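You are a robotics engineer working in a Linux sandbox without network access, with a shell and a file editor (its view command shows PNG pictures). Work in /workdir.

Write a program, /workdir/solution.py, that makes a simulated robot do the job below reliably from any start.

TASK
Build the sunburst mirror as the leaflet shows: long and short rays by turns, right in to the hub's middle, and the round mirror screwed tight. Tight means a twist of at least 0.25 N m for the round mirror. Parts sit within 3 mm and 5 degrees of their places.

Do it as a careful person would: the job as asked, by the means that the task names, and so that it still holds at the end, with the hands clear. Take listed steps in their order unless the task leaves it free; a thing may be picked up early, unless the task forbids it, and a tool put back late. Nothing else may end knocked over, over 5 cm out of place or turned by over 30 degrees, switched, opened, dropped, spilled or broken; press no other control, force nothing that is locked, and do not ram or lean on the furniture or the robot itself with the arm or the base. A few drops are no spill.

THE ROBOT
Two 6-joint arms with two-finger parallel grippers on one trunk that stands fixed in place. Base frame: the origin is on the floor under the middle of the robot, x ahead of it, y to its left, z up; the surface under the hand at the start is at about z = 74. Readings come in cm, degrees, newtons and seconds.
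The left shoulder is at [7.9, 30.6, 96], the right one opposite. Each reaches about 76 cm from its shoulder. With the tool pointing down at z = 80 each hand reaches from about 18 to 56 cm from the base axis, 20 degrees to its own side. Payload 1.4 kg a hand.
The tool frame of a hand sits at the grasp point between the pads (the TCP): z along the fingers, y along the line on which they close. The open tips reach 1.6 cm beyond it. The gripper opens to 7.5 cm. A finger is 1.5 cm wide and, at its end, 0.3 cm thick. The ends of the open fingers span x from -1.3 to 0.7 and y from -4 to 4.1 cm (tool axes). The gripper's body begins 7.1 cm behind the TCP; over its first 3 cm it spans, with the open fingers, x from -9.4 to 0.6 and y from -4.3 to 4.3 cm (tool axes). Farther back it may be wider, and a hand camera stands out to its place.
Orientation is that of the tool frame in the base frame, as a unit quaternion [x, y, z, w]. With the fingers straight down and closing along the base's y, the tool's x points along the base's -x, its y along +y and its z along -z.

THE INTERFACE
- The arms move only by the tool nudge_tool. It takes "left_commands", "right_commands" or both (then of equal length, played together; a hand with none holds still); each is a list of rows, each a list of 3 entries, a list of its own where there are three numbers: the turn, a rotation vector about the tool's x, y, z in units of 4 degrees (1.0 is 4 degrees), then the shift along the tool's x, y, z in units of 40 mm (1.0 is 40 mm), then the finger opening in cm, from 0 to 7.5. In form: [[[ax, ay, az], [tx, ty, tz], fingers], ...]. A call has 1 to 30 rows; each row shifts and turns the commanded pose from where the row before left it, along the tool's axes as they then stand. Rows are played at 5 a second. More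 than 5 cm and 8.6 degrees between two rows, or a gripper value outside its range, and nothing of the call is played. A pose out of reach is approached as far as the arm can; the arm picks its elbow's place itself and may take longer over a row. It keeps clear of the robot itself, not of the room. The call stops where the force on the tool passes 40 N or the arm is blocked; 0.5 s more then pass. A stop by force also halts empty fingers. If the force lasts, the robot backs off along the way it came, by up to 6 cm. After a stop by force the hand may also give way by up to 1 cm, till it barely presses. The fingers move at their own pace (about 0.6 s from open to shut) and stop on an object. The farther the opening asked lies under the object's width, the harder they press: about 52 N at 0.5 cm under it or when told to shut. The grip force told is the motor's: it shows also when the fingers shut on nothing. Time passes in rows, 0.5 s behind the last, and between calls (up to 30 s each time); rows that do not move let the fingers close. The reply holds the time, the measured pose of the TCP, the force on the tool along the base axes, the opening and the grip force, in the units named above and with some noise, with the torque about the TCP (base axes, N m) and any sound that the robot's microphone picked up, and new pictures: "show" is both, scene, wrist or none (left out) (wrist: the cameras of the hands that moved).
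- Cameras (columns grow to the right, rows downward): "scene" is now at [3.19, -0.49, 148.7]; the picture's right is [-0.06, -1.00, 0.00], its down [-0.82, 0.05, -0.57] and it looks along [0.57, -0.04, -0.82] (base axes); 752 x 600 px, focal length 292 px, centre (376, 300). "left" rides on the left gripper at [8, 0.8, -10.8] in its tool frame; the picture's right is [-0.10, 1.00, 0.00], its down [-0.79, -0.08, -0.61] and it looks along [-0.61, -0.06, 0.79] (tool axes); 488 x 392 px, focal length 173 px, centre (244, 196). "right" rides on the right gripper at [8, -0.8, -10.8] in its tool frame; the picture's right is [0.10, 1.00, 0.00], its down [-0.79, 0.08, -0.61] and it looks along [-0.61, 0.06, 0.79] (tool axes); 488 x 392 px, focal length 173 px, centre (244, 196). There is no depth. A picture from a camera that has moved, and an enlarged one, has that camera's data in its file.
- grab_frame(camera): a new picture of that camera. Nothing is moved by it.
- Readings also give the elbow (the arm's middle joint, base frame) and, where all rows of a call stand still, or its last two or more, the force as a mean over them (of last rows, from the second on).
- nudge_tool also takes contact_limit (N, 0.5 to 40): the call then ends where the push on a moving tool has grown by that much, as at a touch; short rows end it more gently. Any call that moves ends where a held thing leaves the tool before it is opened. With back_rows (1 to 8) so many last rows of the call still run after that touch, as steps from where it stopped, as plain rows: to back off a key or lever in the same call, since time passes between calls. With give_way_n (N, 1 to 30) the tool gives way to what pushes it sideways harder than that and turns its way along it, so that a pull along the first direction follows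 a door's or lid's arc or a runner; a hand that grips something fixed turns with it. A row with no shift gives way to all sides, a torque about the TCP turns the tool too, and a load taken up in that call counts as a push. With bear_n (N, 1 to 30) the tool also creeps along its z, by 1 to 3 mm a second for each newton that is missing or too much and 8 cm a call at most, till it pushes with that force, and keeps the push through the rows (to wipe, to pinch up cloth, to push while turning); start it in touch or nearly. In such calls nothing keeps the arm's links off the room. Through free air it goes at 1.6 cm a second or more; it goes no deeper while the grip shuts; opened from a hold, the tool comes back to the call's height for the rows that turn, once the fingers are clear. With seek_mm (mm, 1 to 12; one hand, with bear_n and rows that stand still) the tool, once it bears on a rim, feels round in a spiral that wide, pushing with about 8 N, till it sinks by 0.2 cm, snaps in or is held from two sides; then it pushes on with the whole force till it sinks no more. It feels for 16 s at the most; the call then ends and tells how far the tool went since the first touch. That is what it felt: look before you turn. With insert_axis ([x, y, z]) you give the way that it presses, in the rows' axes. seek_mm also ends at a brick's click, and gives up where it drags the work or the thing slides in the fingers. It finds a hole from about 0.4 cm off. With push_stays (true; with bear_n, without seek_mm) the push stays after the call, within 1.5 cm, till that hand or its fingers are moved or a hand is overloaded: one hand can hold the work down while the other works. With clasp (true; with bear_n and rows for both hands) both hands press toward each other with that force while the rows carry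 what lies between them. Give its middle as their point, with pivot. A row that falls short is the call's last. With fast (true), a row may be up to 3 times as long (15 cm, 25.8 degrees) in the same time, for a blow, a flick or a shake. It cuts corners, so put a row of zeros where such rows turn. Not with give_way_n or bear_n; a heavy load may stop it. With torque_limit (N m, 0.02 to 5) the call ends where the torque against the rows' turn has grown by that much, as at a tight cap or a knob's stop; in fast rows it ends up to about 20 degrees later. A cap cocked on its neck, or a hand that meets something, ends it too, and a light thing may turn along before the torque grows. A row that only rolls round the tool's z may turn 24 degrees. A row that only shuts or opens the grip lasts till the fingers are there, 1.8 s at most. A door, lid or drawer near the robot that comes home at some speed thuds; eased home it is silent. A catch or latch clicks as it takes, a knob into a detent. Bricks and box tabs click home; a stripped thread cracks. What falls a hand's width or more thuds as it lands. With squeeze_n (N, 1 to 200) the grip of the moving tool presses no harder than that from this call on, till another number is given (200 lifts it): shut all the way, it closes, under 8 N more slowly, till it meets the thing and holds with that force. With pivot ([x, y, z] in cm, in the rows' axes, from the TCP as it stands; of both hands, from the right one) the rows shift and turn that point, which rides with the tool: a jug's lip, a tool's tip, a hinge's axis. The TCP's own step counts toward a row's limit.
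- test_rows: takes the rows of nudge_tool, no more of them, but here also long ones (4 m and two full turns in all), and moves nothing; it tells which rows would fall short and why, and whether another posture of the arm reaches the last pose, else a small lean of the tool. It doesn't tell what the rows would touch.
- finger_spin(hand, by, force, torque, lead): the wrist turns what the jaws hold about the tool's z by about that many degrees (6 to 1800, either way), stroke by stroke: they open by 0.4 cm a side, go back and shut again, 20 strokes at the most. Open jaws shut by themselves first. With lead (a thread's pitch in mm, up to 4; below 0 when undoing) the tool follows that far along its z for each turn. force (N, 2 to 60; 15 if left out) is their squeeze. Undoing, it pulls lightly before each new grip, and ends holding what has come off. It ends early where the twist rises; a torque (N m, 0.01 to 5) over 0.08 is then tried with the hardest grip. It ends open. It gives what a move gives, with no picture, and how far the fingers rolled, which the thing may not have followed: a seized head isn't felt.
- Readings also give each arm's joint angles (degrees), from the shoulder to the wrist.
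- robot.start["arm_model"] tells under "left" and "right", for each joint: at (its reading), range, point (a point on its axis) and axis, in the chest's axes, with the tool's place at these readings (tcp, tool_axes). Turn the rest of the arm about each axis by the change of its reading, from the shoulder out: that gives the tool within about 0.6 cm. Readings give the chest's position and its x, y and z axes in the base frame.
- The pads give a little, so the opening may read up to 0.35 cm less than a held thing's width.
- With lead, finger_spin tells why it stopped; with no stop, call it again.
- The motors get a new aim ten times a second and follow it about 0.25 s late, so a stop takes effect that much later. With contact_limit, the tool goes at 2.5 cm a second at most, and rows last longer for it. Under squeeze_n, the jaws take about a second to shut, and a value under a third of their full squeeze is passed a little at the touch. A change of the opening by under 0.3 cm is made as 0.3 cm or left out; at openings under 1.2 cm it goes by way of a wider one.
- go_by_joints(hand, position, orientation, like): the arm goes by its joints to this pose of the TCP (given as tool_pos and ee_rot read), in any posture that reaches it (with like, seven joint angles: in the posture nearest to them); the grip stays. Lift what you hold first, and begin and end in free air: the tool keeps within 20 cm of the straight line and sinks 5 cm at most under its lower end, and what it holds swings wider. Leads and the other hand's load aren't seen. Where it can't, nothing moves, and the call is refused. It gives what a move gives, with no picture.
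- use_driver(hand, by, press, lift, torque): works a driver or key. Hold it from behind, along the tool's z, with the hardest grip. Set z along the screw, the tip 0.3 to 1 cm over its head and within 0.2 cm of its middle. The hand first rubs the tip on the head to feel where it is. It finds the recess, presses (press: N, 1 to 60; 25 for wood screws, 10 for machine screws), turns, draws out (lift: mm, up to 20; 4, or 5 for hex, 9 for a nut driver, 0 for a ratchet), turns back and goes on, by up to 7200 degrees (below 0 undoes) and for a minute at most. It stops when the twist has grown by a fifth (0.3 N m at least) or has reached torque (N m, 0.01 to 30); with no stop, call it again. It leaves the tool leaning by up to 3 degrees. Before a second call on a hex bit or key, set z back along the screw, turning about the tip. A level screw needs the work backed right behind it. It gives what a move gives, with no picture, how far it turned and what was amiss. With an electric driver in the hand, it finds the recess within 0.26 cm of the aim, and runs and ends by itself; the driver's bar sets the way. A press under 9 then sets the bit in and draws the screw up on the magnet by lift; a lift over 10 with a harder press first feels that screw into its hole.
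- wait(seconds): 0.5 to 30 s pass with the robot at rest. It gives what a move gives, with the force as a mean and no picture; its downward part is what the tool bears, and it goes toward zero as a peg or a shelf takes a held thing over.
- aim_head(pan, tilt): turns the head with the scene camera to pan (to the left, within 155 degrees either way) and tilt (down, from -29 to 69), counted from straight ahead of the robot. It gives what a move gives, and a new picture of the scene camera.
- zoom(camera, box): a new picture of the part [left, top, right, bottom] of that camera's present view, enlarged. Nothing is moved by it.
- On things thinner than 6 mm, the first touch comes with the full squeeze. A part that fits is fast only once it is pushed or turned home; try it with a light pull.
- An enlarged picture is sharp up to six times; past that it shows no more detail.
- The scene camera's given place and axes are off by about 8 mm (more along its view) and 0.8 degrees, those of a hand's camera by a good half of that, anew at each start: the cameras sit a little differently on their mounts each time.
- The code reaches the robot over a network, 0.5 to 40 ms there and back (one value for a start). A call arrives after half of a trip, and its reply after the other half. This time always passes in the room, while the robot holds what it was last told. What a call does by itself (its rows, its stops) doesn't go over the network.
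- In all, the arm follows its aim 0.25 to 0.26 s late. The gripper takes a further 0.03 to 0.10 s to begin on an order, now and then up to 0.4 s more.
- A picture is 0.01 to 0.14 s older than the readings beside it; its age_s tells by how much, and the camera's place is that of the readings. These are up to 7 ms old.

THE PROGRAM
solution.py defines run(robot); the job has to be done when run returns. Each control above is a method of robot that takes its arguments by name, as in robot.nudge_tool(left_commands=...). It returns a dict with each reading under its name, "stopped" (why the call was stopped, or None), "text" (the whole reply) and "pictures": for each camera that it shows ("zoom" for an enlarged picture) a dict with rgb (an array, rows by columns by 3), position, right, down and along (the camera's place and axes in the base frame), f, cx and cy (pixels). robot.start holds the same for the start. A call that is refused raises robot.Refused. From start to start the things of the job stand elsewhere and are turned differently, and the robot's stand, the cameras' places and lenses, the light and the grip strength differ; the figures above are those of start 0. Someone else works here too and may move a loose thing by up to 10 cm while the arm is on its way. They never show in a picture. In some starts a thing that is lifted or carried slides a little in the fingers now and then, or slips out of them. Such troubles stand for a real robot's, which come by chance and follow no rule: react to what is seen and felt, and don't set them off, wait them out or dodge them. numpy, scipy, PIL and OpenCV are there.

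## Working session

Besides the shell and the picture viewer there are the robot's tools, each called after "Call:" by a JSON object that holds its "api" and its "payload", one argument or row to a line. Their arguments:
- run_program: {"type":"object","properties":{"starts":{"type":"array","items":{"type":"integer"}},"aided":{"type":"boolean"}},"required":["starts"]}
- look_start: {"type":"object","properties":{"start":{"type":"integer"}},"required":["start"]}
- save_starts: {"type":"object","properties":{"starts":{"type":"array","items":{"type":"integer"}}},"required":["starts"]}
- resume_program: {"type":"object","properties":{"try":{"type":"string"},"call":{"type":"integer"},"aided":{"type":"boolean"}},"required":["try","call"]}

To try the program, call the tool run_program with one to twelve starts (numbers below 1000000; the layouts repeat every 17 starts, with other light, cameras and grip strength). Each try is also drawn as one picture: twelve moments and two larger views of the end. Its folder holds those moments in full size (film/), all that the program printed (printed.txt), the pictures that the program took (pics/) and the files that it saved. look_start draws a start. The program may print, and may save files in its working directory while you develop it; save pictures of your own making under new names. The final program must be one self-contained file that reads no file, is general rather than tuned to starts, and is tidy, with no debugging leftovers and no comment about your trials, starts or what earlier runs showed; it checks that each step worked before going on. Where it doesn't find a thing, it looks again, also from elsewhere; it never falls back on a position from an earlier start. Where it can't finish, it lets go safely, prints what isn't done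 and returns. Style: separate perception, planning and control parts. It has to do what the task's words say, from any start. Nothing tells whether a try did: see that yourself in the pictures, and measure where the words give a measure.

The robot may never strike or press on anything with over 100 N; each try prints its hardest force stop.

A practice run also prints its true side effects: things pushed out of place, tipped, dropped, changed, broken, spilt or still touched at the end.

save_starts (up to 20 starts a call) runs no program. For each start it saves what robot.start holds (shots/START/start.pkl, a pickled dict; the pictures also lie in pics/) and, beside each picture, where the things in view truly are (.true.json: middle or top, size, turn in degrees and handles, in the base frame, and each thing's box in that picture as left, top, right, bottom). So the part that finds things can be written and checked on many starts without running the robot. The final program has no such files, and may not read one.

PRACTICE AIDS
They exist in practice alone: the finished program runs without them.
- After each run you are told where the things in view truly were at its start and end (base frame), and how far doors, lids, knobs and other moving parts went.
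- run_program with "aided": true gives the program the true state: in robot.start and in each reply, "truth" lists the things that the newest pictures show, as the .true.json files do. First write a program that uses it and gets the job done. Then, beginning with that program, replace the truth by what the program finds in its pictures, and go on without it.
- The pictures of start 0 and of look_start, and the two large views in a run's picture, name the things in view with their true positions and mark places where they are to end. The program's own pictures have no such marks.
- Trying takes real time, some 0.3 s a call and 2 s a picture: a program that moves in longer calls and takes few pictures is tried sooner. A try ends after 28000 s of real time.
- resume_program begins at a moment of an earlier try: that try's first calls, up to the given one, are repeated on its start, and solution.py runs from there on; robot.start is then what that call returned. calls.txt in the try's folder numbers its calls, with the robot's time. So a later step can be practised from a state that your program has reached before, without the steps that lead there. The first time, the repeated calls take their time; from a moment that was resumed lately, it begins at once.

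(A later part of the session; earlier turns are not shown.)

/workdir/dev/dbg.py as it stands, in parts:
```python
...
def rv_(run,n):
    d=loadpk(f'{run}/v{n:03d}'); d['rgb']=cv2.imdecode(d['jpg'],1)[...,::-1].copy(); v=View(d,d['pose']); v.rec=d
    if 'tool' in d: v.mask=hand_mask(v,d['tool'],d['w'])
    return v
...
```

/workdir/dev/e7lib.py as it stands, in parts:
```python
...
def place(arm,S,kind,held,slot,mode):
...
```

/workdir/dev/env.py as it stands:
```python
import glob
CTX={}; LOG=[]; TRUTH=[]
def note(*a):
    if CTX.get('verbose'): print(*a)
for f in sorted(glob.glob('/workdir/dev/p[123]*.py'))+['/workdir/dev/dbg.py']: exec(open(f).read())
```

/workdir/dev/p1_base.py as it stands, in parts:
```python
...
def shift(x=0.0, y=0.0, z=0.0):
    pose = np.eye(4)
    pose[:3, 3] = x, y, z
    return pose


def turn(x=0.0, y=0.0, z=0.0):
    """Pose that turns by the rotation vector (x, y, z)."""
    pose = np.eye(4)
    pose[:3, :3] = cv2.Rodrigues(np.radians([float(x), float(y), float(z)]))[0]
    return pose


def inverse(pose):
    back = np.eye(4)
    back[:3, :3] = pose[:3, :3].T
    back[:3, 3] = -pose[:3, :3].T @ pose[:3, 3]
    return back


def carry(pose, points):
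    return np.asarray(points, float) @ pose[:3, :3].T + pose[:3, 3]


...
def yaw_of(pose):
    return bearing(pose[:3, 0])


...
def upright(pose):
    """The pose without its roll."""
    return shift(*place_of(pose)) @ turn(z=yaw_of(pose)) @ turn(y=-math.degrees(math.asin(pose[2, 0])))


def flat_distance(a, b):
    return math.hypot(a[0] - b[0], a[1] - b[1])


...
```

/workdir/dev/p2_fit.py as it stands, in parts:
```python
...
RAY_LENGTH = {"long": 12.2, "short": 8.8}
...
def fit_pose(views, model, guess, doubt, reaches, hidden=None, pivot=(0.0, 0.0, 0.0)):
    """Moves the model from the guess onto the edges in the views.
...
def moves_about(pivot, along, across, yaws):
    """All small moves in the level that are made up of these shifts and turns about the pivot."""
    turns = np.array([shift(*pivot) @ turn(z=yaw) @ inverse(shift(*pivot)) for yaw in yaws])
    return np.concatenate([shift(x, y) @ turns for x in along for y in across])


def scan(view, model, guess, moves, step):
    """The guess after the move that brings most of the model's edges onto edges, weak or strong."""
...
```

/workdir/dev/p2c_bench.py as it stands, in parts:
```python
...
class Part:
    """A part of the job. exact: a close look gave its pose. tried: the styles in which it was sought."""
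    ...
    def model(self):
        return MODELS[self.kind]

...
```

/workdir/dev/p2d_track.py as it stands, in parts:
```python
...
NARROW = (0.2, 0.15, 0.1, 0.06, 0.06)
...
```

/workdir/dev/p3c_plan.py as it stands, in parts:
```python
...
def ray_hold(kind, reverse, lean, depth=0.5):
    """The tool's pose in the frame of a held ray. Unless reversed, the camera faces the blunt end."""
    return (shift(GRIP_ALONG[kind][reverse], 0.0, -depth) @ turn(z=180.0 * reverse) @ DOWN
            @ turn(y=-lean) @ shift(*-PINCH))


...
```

```bash
cd /workdir/dev; cat > hov.py <<'E'
exec(open('/workdir/dev/env.py').read())
import re
def hovers(runs):
    for run in runs:
        run=glob.glob('/workdir/runs/'+run)[0].split('/')[-1]
        for l in open(f'/workdir/runs/{run}/notes.txt'):
            m=re.match(r"\[\d+ \d+s v(\d+)\] (long|short) \[(.*?)\] \('(\w+)', (\w+), (\S+)\) (\S+) \S+ \S+ \S+ \[(.*?)\] (\S+)",l)
            if not m: continue
            v=rv_(run,int(m[1])); kind=m[2]; place=np.array(m[3].split(),float)
            if 'guess' in v.rec: pose=v.rec['guess']
            else:
                pose=v.rec['tool']@shift(z=4.0)@inverse(turn(x=float(m[7]))@ray_hold(kind,m[5]=='True',float(m[6])))
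                p=-math.degrees(math.asin(pose[2,0])); p=0. if abs(place[2]-76)<.01 else p
                pose=shift(*place)@turn(z=yaw_of(pose))@turn(y=p)
            mid=carry(pose,[RAY_LENGTH[kind]/2,0,0]); T=[t for t in v.rec['truth'] if t['name'].startswith(kind)]
            t=min(T,key=lambda t:flat_distance(t['centre'],mid)) if T else None
            yield run[4:]+':'+m[1],v,Part(kind,pose),t,np.array(m[8].split(),float),float(m[9])
if __name__=='__main__':
  for name,v,ray,t,tw,sup in hovers(['031_start0','031_start3']):
    pivot, doubt = (ray.model.length / 2, 0.0, 0.0), [0.5, 0.5, 0.3, 2.0, 1.5, 2.0]
    moves = moves_about(pivot, np.linspace(-1.3, 1.3, 14), np.linspace(-1.3, 1.3, 14), np.linspace(-6.0, 6.0, 7)); middle = upright(ray.pose) @ shift(*pivot); out=[]
    for rise,pitch in ((0,0),(.5,0),(-.5,0),(0,6),(0,-6)):
        pose = shift(z=rise) @ middle @ turn(y=pitch) @ inverse(shift(*pivot))
        f=fit_pose([v],ray.model,scan(v,ray.model,pose,moves,.2),doubt,(0.3,)+NARROW,None,pivot)
        out.append(f'{f.support:.2f}/{carry(f.pose,pivot)[2]-t["centre"][2]:.1f}/{-math.degrees(math.asin(f.pose[2,0])):.0f}')
    print(name,ray.kind[0],t['centre'][2],t['tilt'],' '.join(out))
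E
python hov.py
```

```text
start0:61 l 76.0 0 0.97/-0.2/-1 1.00/-0.1/-1 0.97/-0.2/-2 0.90/-0.3/2 0.79/-0.2/-5
start0:66 l 76.0 0 0.97/-0.2/-2 0.96/-0.2/-2 0.97/-0.3/-3 0.86/-0.4/2 0.97/-0.4/-4
start0:71 l 76.0 0 0.97/-0.2/-1 0.97/-0.1/-1 0.97/-0.2/-1 0.79/-0.4/4 0.95/-0.4/-2
start0:76 l 76.0 0 0.96/-0.3/-1 0.95/-0.2/-1 0.97/-0.3/-1 0.79/-0.4/3 0.83/-0.4/-5
start0:82 l 76.0 0 0.94/-0.1/0 0.94/-0.0/0 0.90/-0.1/0 0.83/-0.4/5 0.79/-0.2/-6
start0:88 l 76.0 0 0.95/-0.1/0 0.95/-0.1/0 0.89/-0.4/1 0.81/-0.4/5 0.84/-0.0/-5
start0:94 l 76.0 0 1.00/-0.1/-1 1.00/-0.1/-1 1.00/-0.1/-1 0.83/-0.2/3 0.88/-0.3/-5
start0:105 s 76.0 0 0.89/-0.3/-1 0.91/-0.2/-0 0.91/-0.3/-1 0.71/-0.1/5 0.90/-0.3/-6
start0:110 s 76.0 0 0.87/-0.2/0 0.91/-0.1/0 0.84/-0.4/0 0.73/-0.2/5 0.92/-0.3/-6
start0:115 s 76.0 0 0.88/-0.1/0 0.86/-0.1/0 0.83/-0.3/0 0.62/0.1/5 0.86/-0.3/-6
start0:120 s 76.0 0 0.85/-0.1/-0 0.84/0.2/-0 0.81/-0.4/0 0.78/-0.4/5 0.86/0.2/-4
start0:139 s 75.8 5 0.81/-0.1/-5 0.83/-0.0/-5 0.82/-0.5/-5 0.84/-0.3/0 0.86/0.1/-9
start0:145 s 76.0 0 0.78/-0.1/-0 0.79/0.1/0 0.77/-0.3/0 0.73/-0.2/5 0.65/-0.1/-6
start0:151 s 76.0 0 0.85/-0.3/-3 0.82/-0.2/-3 0.83/-0.4/-4 0.86/-0.3/-0 0.77/-0.2/-10
start0:157 s 75.0 175 0.92/-0.2/-4 0.92/-0.1/-4 0.87/-0.5/-5 0.85/0.1/-1 0.90/-0.4/-10
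start3:30 s 75.0 5 0.83/-0.3/-4 0.76/0.1/-6 0.77/-0.5/-5 0.81/-0.3/-3 0.71/-0.2/-11
start3:36 s 75.0 5 0.92/-0.3/-5 0.90/-0.3/-4 0.90/-0.3/-5 0.74/-0.3/-0 0.84/-0.3/-9
start3:73 l 76.0 0 0.97/-0.1/-1 0.99/-0.1/-1 0.97/-0.2/-2 0.83/-0.3/4 1.00/-0.3/-4
start3:78 l 76.0 0 0.97/-0.1/-1 0.97/-0.1/-1 0.87/-0.4/1 0.83/-0.3/3 0.86/-0.3/-4
start3:83 l 76.0 0 0.97/-0.1/-1 0.99/-0.0/-1 0.97/-0.1/-2 0.78/-0.1/4 1.00/-0.3/-4
start3:89 l 76.0 0 0.97/-0.2/-1 0.97/-0.1/-1 0.86/-0.4/0 0.81/-0.4/3 0.96/-0.4/-2
start3:95 l 76.0 0 0.99/0.0/0 0.97/0.0/0 0.90/-0.4/1 0.89/-0.4/5 0.83/-0.1/-6
start3:100 l 76.0 0 0.99/0.0/0 0.99/0.1/0 0.87/-0.3/1 0.91/-0.3/5 0.88/-0.2/-5
start3:105 l 76.0 0 0.95/-0.2/-2 0.97/-0.1/-2 0.95/-0.3/-2 1.00/-0.0/-1 0.96/-0.5/-7
start3:115 s 75.0 5 0.84/-0.0/-5 0.86/0.0/-5 0.81/-0.1/-6 0.80/-0.2/-1 0.73/-0.1/-11
start3:123 s 76.0 0 0.79/-0.3/-0 0.79/0.0/-0 0.79/-0.3/-0 0.76/-0.2/6 0.70/-0.1/-6
start3:128 s 76.0 0 0.84/-0.3/-1 0.89/-0.0/-1 0.83/-0.3/-1 0.85/-0.2/5 0.80/0.0/-6
start3:134 s 75.8 5 0.75/-0.4/-5 0.74/-0.3/-5 0.77/-0.4/-5 0.75/-0.6/-0 0.62/-0.1/-11
start3:139 s 76.0 0 0.80/-0.1/-0 0.79/0.2/-0 0.84/-0.3/0 0.78/-0.4/5 0.78/-0.0/-4
start3:158 s 76.0 0 0.17/0.1/0 0.26/0.6/0 0.16/-0.5/-0 0.21/0.1/6 0.29/0.1/-6
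start3:164 s 75.8 5 0.73/-0.2/-4 0.64/0.1/-6 0.80/-0.7/-4 0.67/0.0/2 0.68/-0.5/-10
start3:169 s 75.8 5 0.81/-0.4/-5 0.84/-0.2/-6 0.85/-0.7/-4 0.80/-0.4/-2 0.78/-0.2/-10
start3:175 s 76.0 0 0.85/-0.6/-4 0.88/-0.3/-5 0.87/-0.7/-4 0.88/-0.5/1 0.88/-0.4/-10
start3:185 s 75.5 48 0.49/0.3/13 0.56/1.7/14 0.55/-0.3/13 0.40/0.6/19 0.62/0.6/7
start3:186 s 75.5 48 0.47/-0.8/11 0.46/-0.5/13 0.50/-1.5/12 0.47/-0.7/18 0.63/-1.1/6
start3:192 s 76.0 0 0.79/-0.1/-1 0.81/0.1/0 0.78/-0.3/0 0.76/-0.4/5 0.82/0.0/-4
```

```bash
cd /workdir/dev; wc -l p*.py x_dbg.py; cat build.sh; ls /workdir | head -80
```

```text
   111 p1_base.py
   374 p2_fit.py
    87 p2b_hand.py
   141 p2c_bench.py
   128 p2d_track.py
   207 p2e_survey.py
   121 p3_kin.py
    86 p3b_calib.py
   320 p3c_plan.py
   212 p4_ctl.py
   153 p5_job.py
   136 p5b_look.py
   304 p6_work.py
    79 p7_main.py
    20 plot.py
    27 x_dbg.py
  2506 total
#!/bin/bash
# [CP=run/cp_name] build.sh [tail.py]  -> dev solution
cd /workdir/dev; cat p1_base.py x_dbg.py $(ls p[2-9]*.py) "$@" > ../solution.py
[ -n "$CP" ] && python -c "
import base64;print('CP=%r'%base64.b64encode(open('/workdir/runs/$CP.pkl','rb').read()).decode())" >> ../solution.py
python -m py_compile ../solution.py
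__pycache__
dev
pics
runs
shots
solution.py
start0
```

```bash
cd /workdir/dev; cat p1_base.py p3_kin.py p4_ctl.py
```

```text
"""Builds the sunburst mirror: long rays, short rays, pearl plate, round mirror.

Lengths are in cm and angles in degrees. A pose is a 4 x 4 matrix.
"""
import copy
import itertools
import math

import cv2
import numpy as np
from scipy.optimize import linear_sum_assignment
from scipy.spatial.transform import Rotation

# ---------------------------------------------------------------------------
# Geometry
# ---------------------------------------------------------------------------


def unit(v):
    v = np.asarray(v, float)
    return v / np.maximum(np.linalg.norm(v, axis=-1, keepdims=True), 1e-12)


def norm(v):
    return float(np.linalg.norm(v))


def sind(a):
    return math.sin(math.radians(a))


def cosd(a):
    return math.cos(math.radians(a))


def wrap(a, period=360.0):
    return (a + period / 2) % period - period / 2


def bearing(v):
    return math.degrees(math.atan2(v[1], v[0]))


def heading(a):
    return np.array([cosd(a), sind(a), 0.0])


def shift(x=0.0, y=0.0, z=0.0):
    pose = np.eye(4)
    pose[:3, 3] = x, y, z
    return pose


def turn(x=0.0, y=0.0, z=0.0):
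    """Pose that turns by the rotation vector (x, y, z)."""
    pose = np.eye(4)
    pose[:3, :3] = cv2.Rodrigues(np.radians([float(x), float(y), float(z)]))[0]
    return pose


def inverse(pose):
    back = np.eye(4)
    back[:3, :3] = pose[:3, :3].T
    back[:3, 3] = -pose[:3, :3].T @ pose[:3, 3]
    return back


def carry(pose, points):
    return np.asarray(points, float) @ pose[:3, :3].T + pose[:3, 3]


def twist(pose):
    """Shift and rotation vector of a pose as six numbers."""
    return np.concatenate([pose[:3, 3], Rotation.from_matrix(pose[:3, :3]).as_rotvec(degrees=True)])


def from_twist(six):
    return shift(*six[:3]) @ turn(*six[3:])


def place_of(pose):
    return pose[:3, 3]


def yaw_of(pose):
    return bearing(pose[:3, 0])


def roll_of(pose):
    """How far the pose is turned about its x from lying level."""
    return bearing((pose[2, 2], pose[2, 1]))


def tilt_of(pose):
    return math.degrees(math.acos(min(1.0, abs(pose[2, 2]))))


def upright(pose):
    """The pose without its roll."""
    return shift(*place_of(pose)) @ turn(z=yaw_of(pose)) @ turn(y=-math.degrees(math.asin(pose[2, 0])))


def flat_distance(a, b):
    return math.hypot(a[0] - b[0], a[1] - b[1])


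def ring(radius, height, count, phase=0.0):
    a = np.radians(phase) + np.arange(count) * 2 * np.pi / count
    return np.stack([radius * np.cos(a), radius * np.sin(a), np.full(count, float(height))], 1)


# ---------------------------------------------------------------------------
# Planning: the arm's kinematics and paths
# ---------------------------------------------------------------------------

SIDES = {"left": 1.0, "right": -1.0}
UPPER_ARM, FOREARM, WRIST = 26.4, math.hypot(24.5, 6.0), 7.4
FOREARM_BEND = bearing((24.5, 6.0))
HAND = turn(y=90.0) @ shift(4.395, 0.0, 16.625)
HAND_BACK = inverse(HAND)
DOWN = turn(y=180.0)
JOINT_LOW = np.array([-135.0, -70.0, 32.0, -83.0, -80.0, -113.0])
JOINT_HIGH = np.array([135.0, 105.0, 160.0, 83.0, 80.0, 113.0])


def arm_root(side):
    return np.array([6.0, 30.0 * SIDES[side], 96.0])


def to_polar(joints):
    """Swing, reach and height of the wrist, pitch, tilt and roll of the hand."""
    pitch = joints[1] + joints[2] + joints[3]
    links = ((UPPER_ARM, joints[1]), (FOREARM, joints[1] + joints[2] - FOREARM_BEND), (WRIST, pitch))
    reach = 2.0 + sum(length * sind(angle) for length, angle in links)
    height = sum(length * cosd(angle) for length, angle in links)
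    return np.array([joints[0], reach, height, pitch, joints[4], joints[5]])


def from_polar(polar):
    """The joints for a polar pose. Beyond the arm's reach the elbow comes out straight."""
    swing, reach, height, pitch, tilt, roll = polar
    r, z = reach - 2.0 - WRIST * sind(pitch), height - WRIST * cosd(pitch)
    cosine = (r * r + z * z - UPPER_ARM ** 2 - FOREARM ** 2) / (2 * UPPER_ARM * FOREARM)
    bend = math.degrees(math.acos(max(-1.0, min(1.0, cosine))))
    shoulder = bearing((z, r)) - bearing((UPPER_ARM + FOREARM * cosd(bend), FOREARM * sind(bend)))
    elbow = bend + FOREARM_BEND
    return np.array([swing, shoulder, elbow, pitch - shoulder - elbow, tilt, roll])


def tool_pose(side, joints):
    swing, reach, height, pitch, tilt, roll = to_polar(joints)
    wrist = shift(*arm_root(side)) @ turn(z=swing) @ shift(reach, 0.0, height)
    return wrist @ turn(y=pitch - 90.0) @ turn(z=tilt) @ turn(x=roll) @ HAND


def arm_joints(side, pose):
    wrist = pose @ HAND_BACK
    offset = place_of(wrist) - arm_root(side)
    swing = bearing(offset)
    axes = turn(z=-swing) @ wrist
    pitch = (bearing((axes[0, 0], -axes[2, 0])) + 90.0) % 360.0
    tilt = math.degrees(math.asin(max(-1.0, min(1.0, axes[1, 0]))))
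    roll = bearing((axes[1, 1], -axes[1, 2]))
    return from_polar([swing, math.hypot(offset[0], offset[1]), offset[2], pitch, tilt, roll])


def elbow_place(side, joints):
    reach = 2.0 + UPPER_ARM * sind(joints[1])
    return arm_root(side) + reach * heading(joints[0]) + [0.0, 0.0, UPPER_ARM * cosd(joints[1])]


def joint_room(joints):
    """Degrees left to the nearest joint limit; negative if the pose can't be taken."""
    return float(np.minimum(joints - JOINT_LOW, JOINT_HIGH - joints).min())


def slopes(function, values, step=0.01):
    """A function's value and its derivatives by each of the values."""
    base = function(values)
    return base, np.array([function(values + step * e) - base for e in np.eye(len(values))]).T / step


def read_joints(side, reply):
    """The joint readings, refined with the finer readings of tool and elbow."""
    told, sign = reply[side + "_joint angles"], -SIDES[side]
    rough = np.array([sign * told[0], told[1], told[3], told[4], sign * (90.0 - told[5]), sign * told[6]])
    tool = shift(*reply[side + "_tool_pos"])
    tool[:3, :3] = Rotation.from_quat(reply[side + "_ee_rot"]).as_matrix()

    def misfit(joints):
        off = twist(inverse(tool) @ tool_pose(side, joints))
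        elbow = elbow_place(side, joints) - reply[side + "_elbow"]
        return np.r_[(joints - rough) / 0.03, off[:3] / 0.01, off[3:] / 0.04, elbow / 0.01]

    error, slope = slopes(misfit, rough)
    return rough - np.linalg.lstsq(slope, error, rcond=None)[0]


def eased(count):
    """Shares of a way for so many rows, starting and ending slowly."""
    speed = np.minimum(np.minimum(np.arange(count), np.arange(count)[::-1]) + 1.0, 3.0)
    return np.cumsum(speed) / speed.sum()


def sampled(side, joints_at, pace):
    """Joints along a way, at most pace cm and twice as many degrees apart."""
    poses = [tool_pose(side, joints_at(t)) for t in np.linspace(0.0, 1.0, 9)]
    steps = [twist(inverse(a) @ b) for a, b in zip(poses, poses[1:])]
    rows = 8 * max(max(norm(s[:3]), norm(s[3:]) / 2.1) for s in steps) / pace
    return [joints_at(t) for t in eased(math.ceil(rows + min(rows, 2.0)) or 1)]


def swing_path(side, start, goal, pace):
    a, b = to_polar(start), to_polar(goal)
    return sampled(side, lambda t: from_polar(a + t * (b - a)), pace)


def straight_path(side, start, goal, pace, pivot=(0.0, 0.0, 0.0)):
    """The pivot, a point of the tool, goes straight while the tool turns evenly about it."""
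    a, b = (tool_pose(side, joints) @ shift(*pivot) for joints in (start, goal))
    run, spin = place_of(b) - place_of(a), twist(inverse(a) @ b)[3:]
    back = inverse(shift(*pivot))
    return sampled(side, lambda t: arm_joints(side, shift(*run * t) @ a @ turn(*spin * t) @ back), pace)


def camera_pose(picture):
    pose = shift(*picture["position"])
    axes = np.array([picture["right"], picture["down"], picture["along"]]).T
    pose[:3, :3] = Rotation.from_matrix(axes).as_matrix()
    return pose


# ---------------------------------------------------------------------------
# Control: the arms and the cameras
# ---------------------------------------------------------------------------

FRICTION = {"drag": ([0.27, 0.8, 0.8, 0.5, 0.6, 0.6], [0.27, 1.5, 0.8, 0.5, 0.6, 0.6]),
            "stick": ([0.5, 1.3, 1.1, 0.65, 0.65, 0.7], [0.55, 2.25, 1.05, 0.5, 0.6, 0.7]),
            "gain": ([0.55, 0.75, 0.5, 0.38, 0.35, 0.33], [0.45, 0.45, 0.5, 0.42, 0.35, 0.33])}
STIFFNESS = np.radians([80.0, 80.0, 80.0, 10.0, 10.0, 10.0])
TAP_SCATTER = np.array([0.07, 0.16, 0.2, 0.09, 0.06, 0.05])
JOINT_SETS = [np.array([code >> j & 1 for j in range(6)], bool) for code in range(1, 64)]
SHOULDER = np.eye(6)[1]
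COARSE = np.array([0.12, 0.12, 0.12, 1.2, 1.2, 1.2])


class Blocked(Exception):
    """A move was stopped or can't be made."""


class Link:
    """Passes calls on to the robot and keeps the newest readings."""

    def __init__(self, robot):
        self.robot = robot
        self.reply = robot.start
        self.lenses = robot.start["pictures"]
        self.calls = 0  #dbg

    def call(self, name, **arguments):
        try:
            reply = getattr(self.robot, name)(**arguments)
        except self.robot.Refused as refusal:
            raise Blocked(str(refusal)) from refusal
        self.calls += 1  #dbg
        if "left_tool_pos" in reply:
            self.reply = reply
        return reply

    def box_round(self, camera, pose, points):
        """The part of the camera's view, at this pose, that shows the points."""
        whole = View(self.lenses[camera], pose)
        pixels = np.clip(whole.project(points), 0.0, whole.size)
        size = whole.size * np.clip((np.ptp(pixels, axis=0) / whole.size).max(), 1.0 / 6.0, 1.0)
        corner = np.clip((pixels.min(0) + pixels.max(0) - size) / 2, 0.0, whole.size - size)
        return np.r_[corner, corner + size].tolist()

    def picture(self, camera, box=None):
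        reply = self.call("zoom", camera=camera, box=box) if box else self.call("grab_frame", camera=camera)
        TRUTH[:] = reply.get("truth") or []  #dbg
        return reply["pictures"]["zoom" if box else camera]


def friction(name, joints):
    """A figure of each joint's friction, which changes from the folded to the stretched arm."""
    folded, stretched = np.array(FRICTION[name])
    return folded + (stretched - folded) * np.clip(to_polar(joints)[1] / 25.0 - 1.0, 0.0, 1.0)


def choose_taps(error, slope):
    """The joint steps that best take away the error, allowing for how each joint scatters."""
    best, steps = error @ error, np.zeros(6)
    for chosen in JOINT_SETS:
        part = slope[:, chosen]
        effect = (part ** 2).sum(0)
        move = -np.linalg.solve(part.T @ part + np.diag(0.03 * effect), part.T @ error)
        left = error + part @ move
        cost = left @ left + 0.4 * effect @ (TAP_SCATTER[chosen] ** 2 + (0.15 * move) ** 2)
        if cost < best:
            best, steps = cost, np.zeros(6)
            steps[chosen] = move
    return steps


class Arm:
    """One arm. Its joints stick, so moves lead them and short taps settle them.

    joints and aim are in the terms of the readings; poses are true ones.
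    """

    def __init__(self, link, side, calibration):
        self.link, self.side, self.calibration = link, side, calibration
        self.opening = 7.5
        self.resume()

    def resume(self):
        """Takes up control where the robot has set the aim by itself."""
        self.joints = read_joints(self.side, self.link.reply)
        self.aim = self.joints.copy()
        self.bias = np.zeros(6)

    @property
    def pose(self):
        return self.calibration.tool(self.side, self.joints)

    @property
    def width(self):
        return self.link.reply[self.side + "_width"]

    @property
    def torque(self):
        """The torque on the hand about the upright."""
        return self.link.reply[self.side + "_wrist_torque"][2]

    def solve(self, pose):
        return self.calibration.joints(self.side, pose)

    def reaches(self, pose, room=0.0):
        return joint_room(self.solve(pose)) >= room

    def rows_to(self, aims):
        """Rows for nudge_tool that lead through these aims, each with the aim that it ends at."""
        rows, last, ahead = [], self.aim, list(aims)
        while ahead:
            step = twist(inverse(tool_pose(self.side, last)) @ tool_pose(self.side, ahead[0]))
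            if norm(step[:3]) > 4.9 or norm(step[3:]) > 8.4:
                ahead.insert(0, (last + ahead[0]) / 2)
                continue
            last = ahead.pop(0)
            rows.append(([(step[3:] / 4.0).tolist(), (step[:3] / 4.0).tolist(), float(self.opening)], last))
        return rows

    def play(self, aims, **options):
        rows = self.rows_to(aims)
        for first in range(0, len(rows), 30):
            part = rows[first:first + 30]
            reply = self.link.call("nudge_tool", **{self.side + "_commands": [row for row, _ in part]}, **options)
            self.joints, self.aim = read_joints(self.side, reply), part[-1][1]
            if reply["stopped"]:
                note("STOP", self.side, reply["stopped"], reply[self.side + "_force"])  #dbg
                self.resume()
                raise Blocked(reply["stopped"])

    def lead_for(self, joints, press):
        """How far the aim must lead the joints for the tool to press down with so many newtons."""
        if not press:
            return 0.0
        rise = slopes(lambda q: place_of(self.calibration.tool(self.side, q)), joints)[1][2]
        return -press * np.degrees(rise / 100.0) / STIFFNESS

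    def follow(self, path, press=0.0):
        """Goes through these joints, leading each joint by its friction."""
        start = mark = self.joints
        way, aims = np.zeros(6), []
        for joints in path:
            moved = np.abs(joints - mark) > 0.1
            way, mark = np.where(moved, np.sign(joints - mark), way), np.where(moved, joints, mark)
            aims.append(joints + self.bias + way * friction("drag", joints) + self.lead_for(joints, press))
        self.play(aims + aims[-1:])
        LOG.append(dict(tag="follow", side=self.side, q0=start, goal=path[-1], q=self.joints, way=way, bias=self.bias.copy()))  #dbg
        if not press and np.abs(path[-1] - start).max() > 6.0 and np.abs(path[-1] - self.joints).max() < 1.5:
            self.bias += 0.15 * (path[-1] - self.joints) * (np.abs(path[-1] - start) > 1.0)

    def swing(self, joints, pace=3.3):
        self.follow(swing_path(self.side, self.joints, joints, pace))

    def glide(self, pose, pace=1.5, pivot=(0.0, 0.0, 0.0)):
        offsets = self.calibration.offsets(self.side)
        path = straight_path(self.side, self.joints + offsets, self.solve(pose) + offsets, pace, pivot)
        self.follow([joints - offsets for joints in path])

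    def arc(self, point):
        """How a point of the tool moves for each degree of the shoulder alone."""
        return carry(self.calibration.tool(self.side, self.joints + SHOULDER), point) - carry(self.pose, point)

    def dip(self, depth, point):
        """Lowers a point of the tool by the shoulder alone: the stuck joints keep it on its arc."""
        goal = self.joints + SHOULDER * depth / -self.arc(point)[2]
        for _ in range(3):
            start = self.joints
            self.follow([start + share * (goal - start) * SHOULDER for share in (0.35, 0.6, 0.8, 1.0)])
            if (goal - self.joints) @ SHOULDER < 0.25 or (self.joints - start) @ SHOULDER < 0.1:
                break

    def settle(self, pose, local, tolerance=COARSE, taps=8):
        """Taps the joints till the frame that rides on the tool at local has the pose."""
        goal = inverse(pose)
        extra, joint = np.zeros((2, 6)), np.arange(6)

        def miss(joints):
            return twist(goal @ self.calibration.tool(self.side, joints) @ local) / tolerance

        for _ in range(taps):
            error, slope = slopes(miss, self.joints)
            steps = np.clip(choose_taps(error, slope), -0.7, 0.7)
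            if np.abs(error).max() < 1.0 or not steps.any():
                break
            way, start = np.sign(steps), self.joints
            stick, gain = friction("stick", start), friction("gain", start)
            lead = way * (stick + extra[(way > 0) * 1, joint]) + steps / gain
            self.play([start + self.bias + lead, start + self.bias + steps])
            short = way * (steps - (self.joints - start))
            LOG.append(dict(tag="tap", side=self.side, q0=start, steps=steps, q=self.joints, lead=lead, bias=self.bias.copy(), n=_))  #dbg
            extra[(way > 0) * 1, joint] += np.clip(0.6 * short / gain, -0.4, 0.5)
        LOG.append(dict(tag="settle", n=_, err=miss(self.joints) * tolerance, tol=tolerance))  #dbg

    def grip(self, opening, **options):
        """Eases the joints, then opens or shuts the fingers."""
        self.play([self.joints + self.bias])
        self.opening = opening
        self.play([self.aim], **options)

    def look(self, points=None, box=None):
        """A new picture of the hand's camera, enlarged round the points, with the hand masked."""
        if points is not None:
            box = self.link.box_round(self.side, self.calibration.camera(self.side, self.joints), points)
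        picture = self.link.picture(self.side, box)
        self.joints = read_joints(self.side, self.link.reply)
        view = View(picture, self.calibration.camera(self.side, self.joints))
        view.mask = hand_mask(view, self.pose, self.width)
        keep_view(self, view, picture)  #dbg
        return view
```

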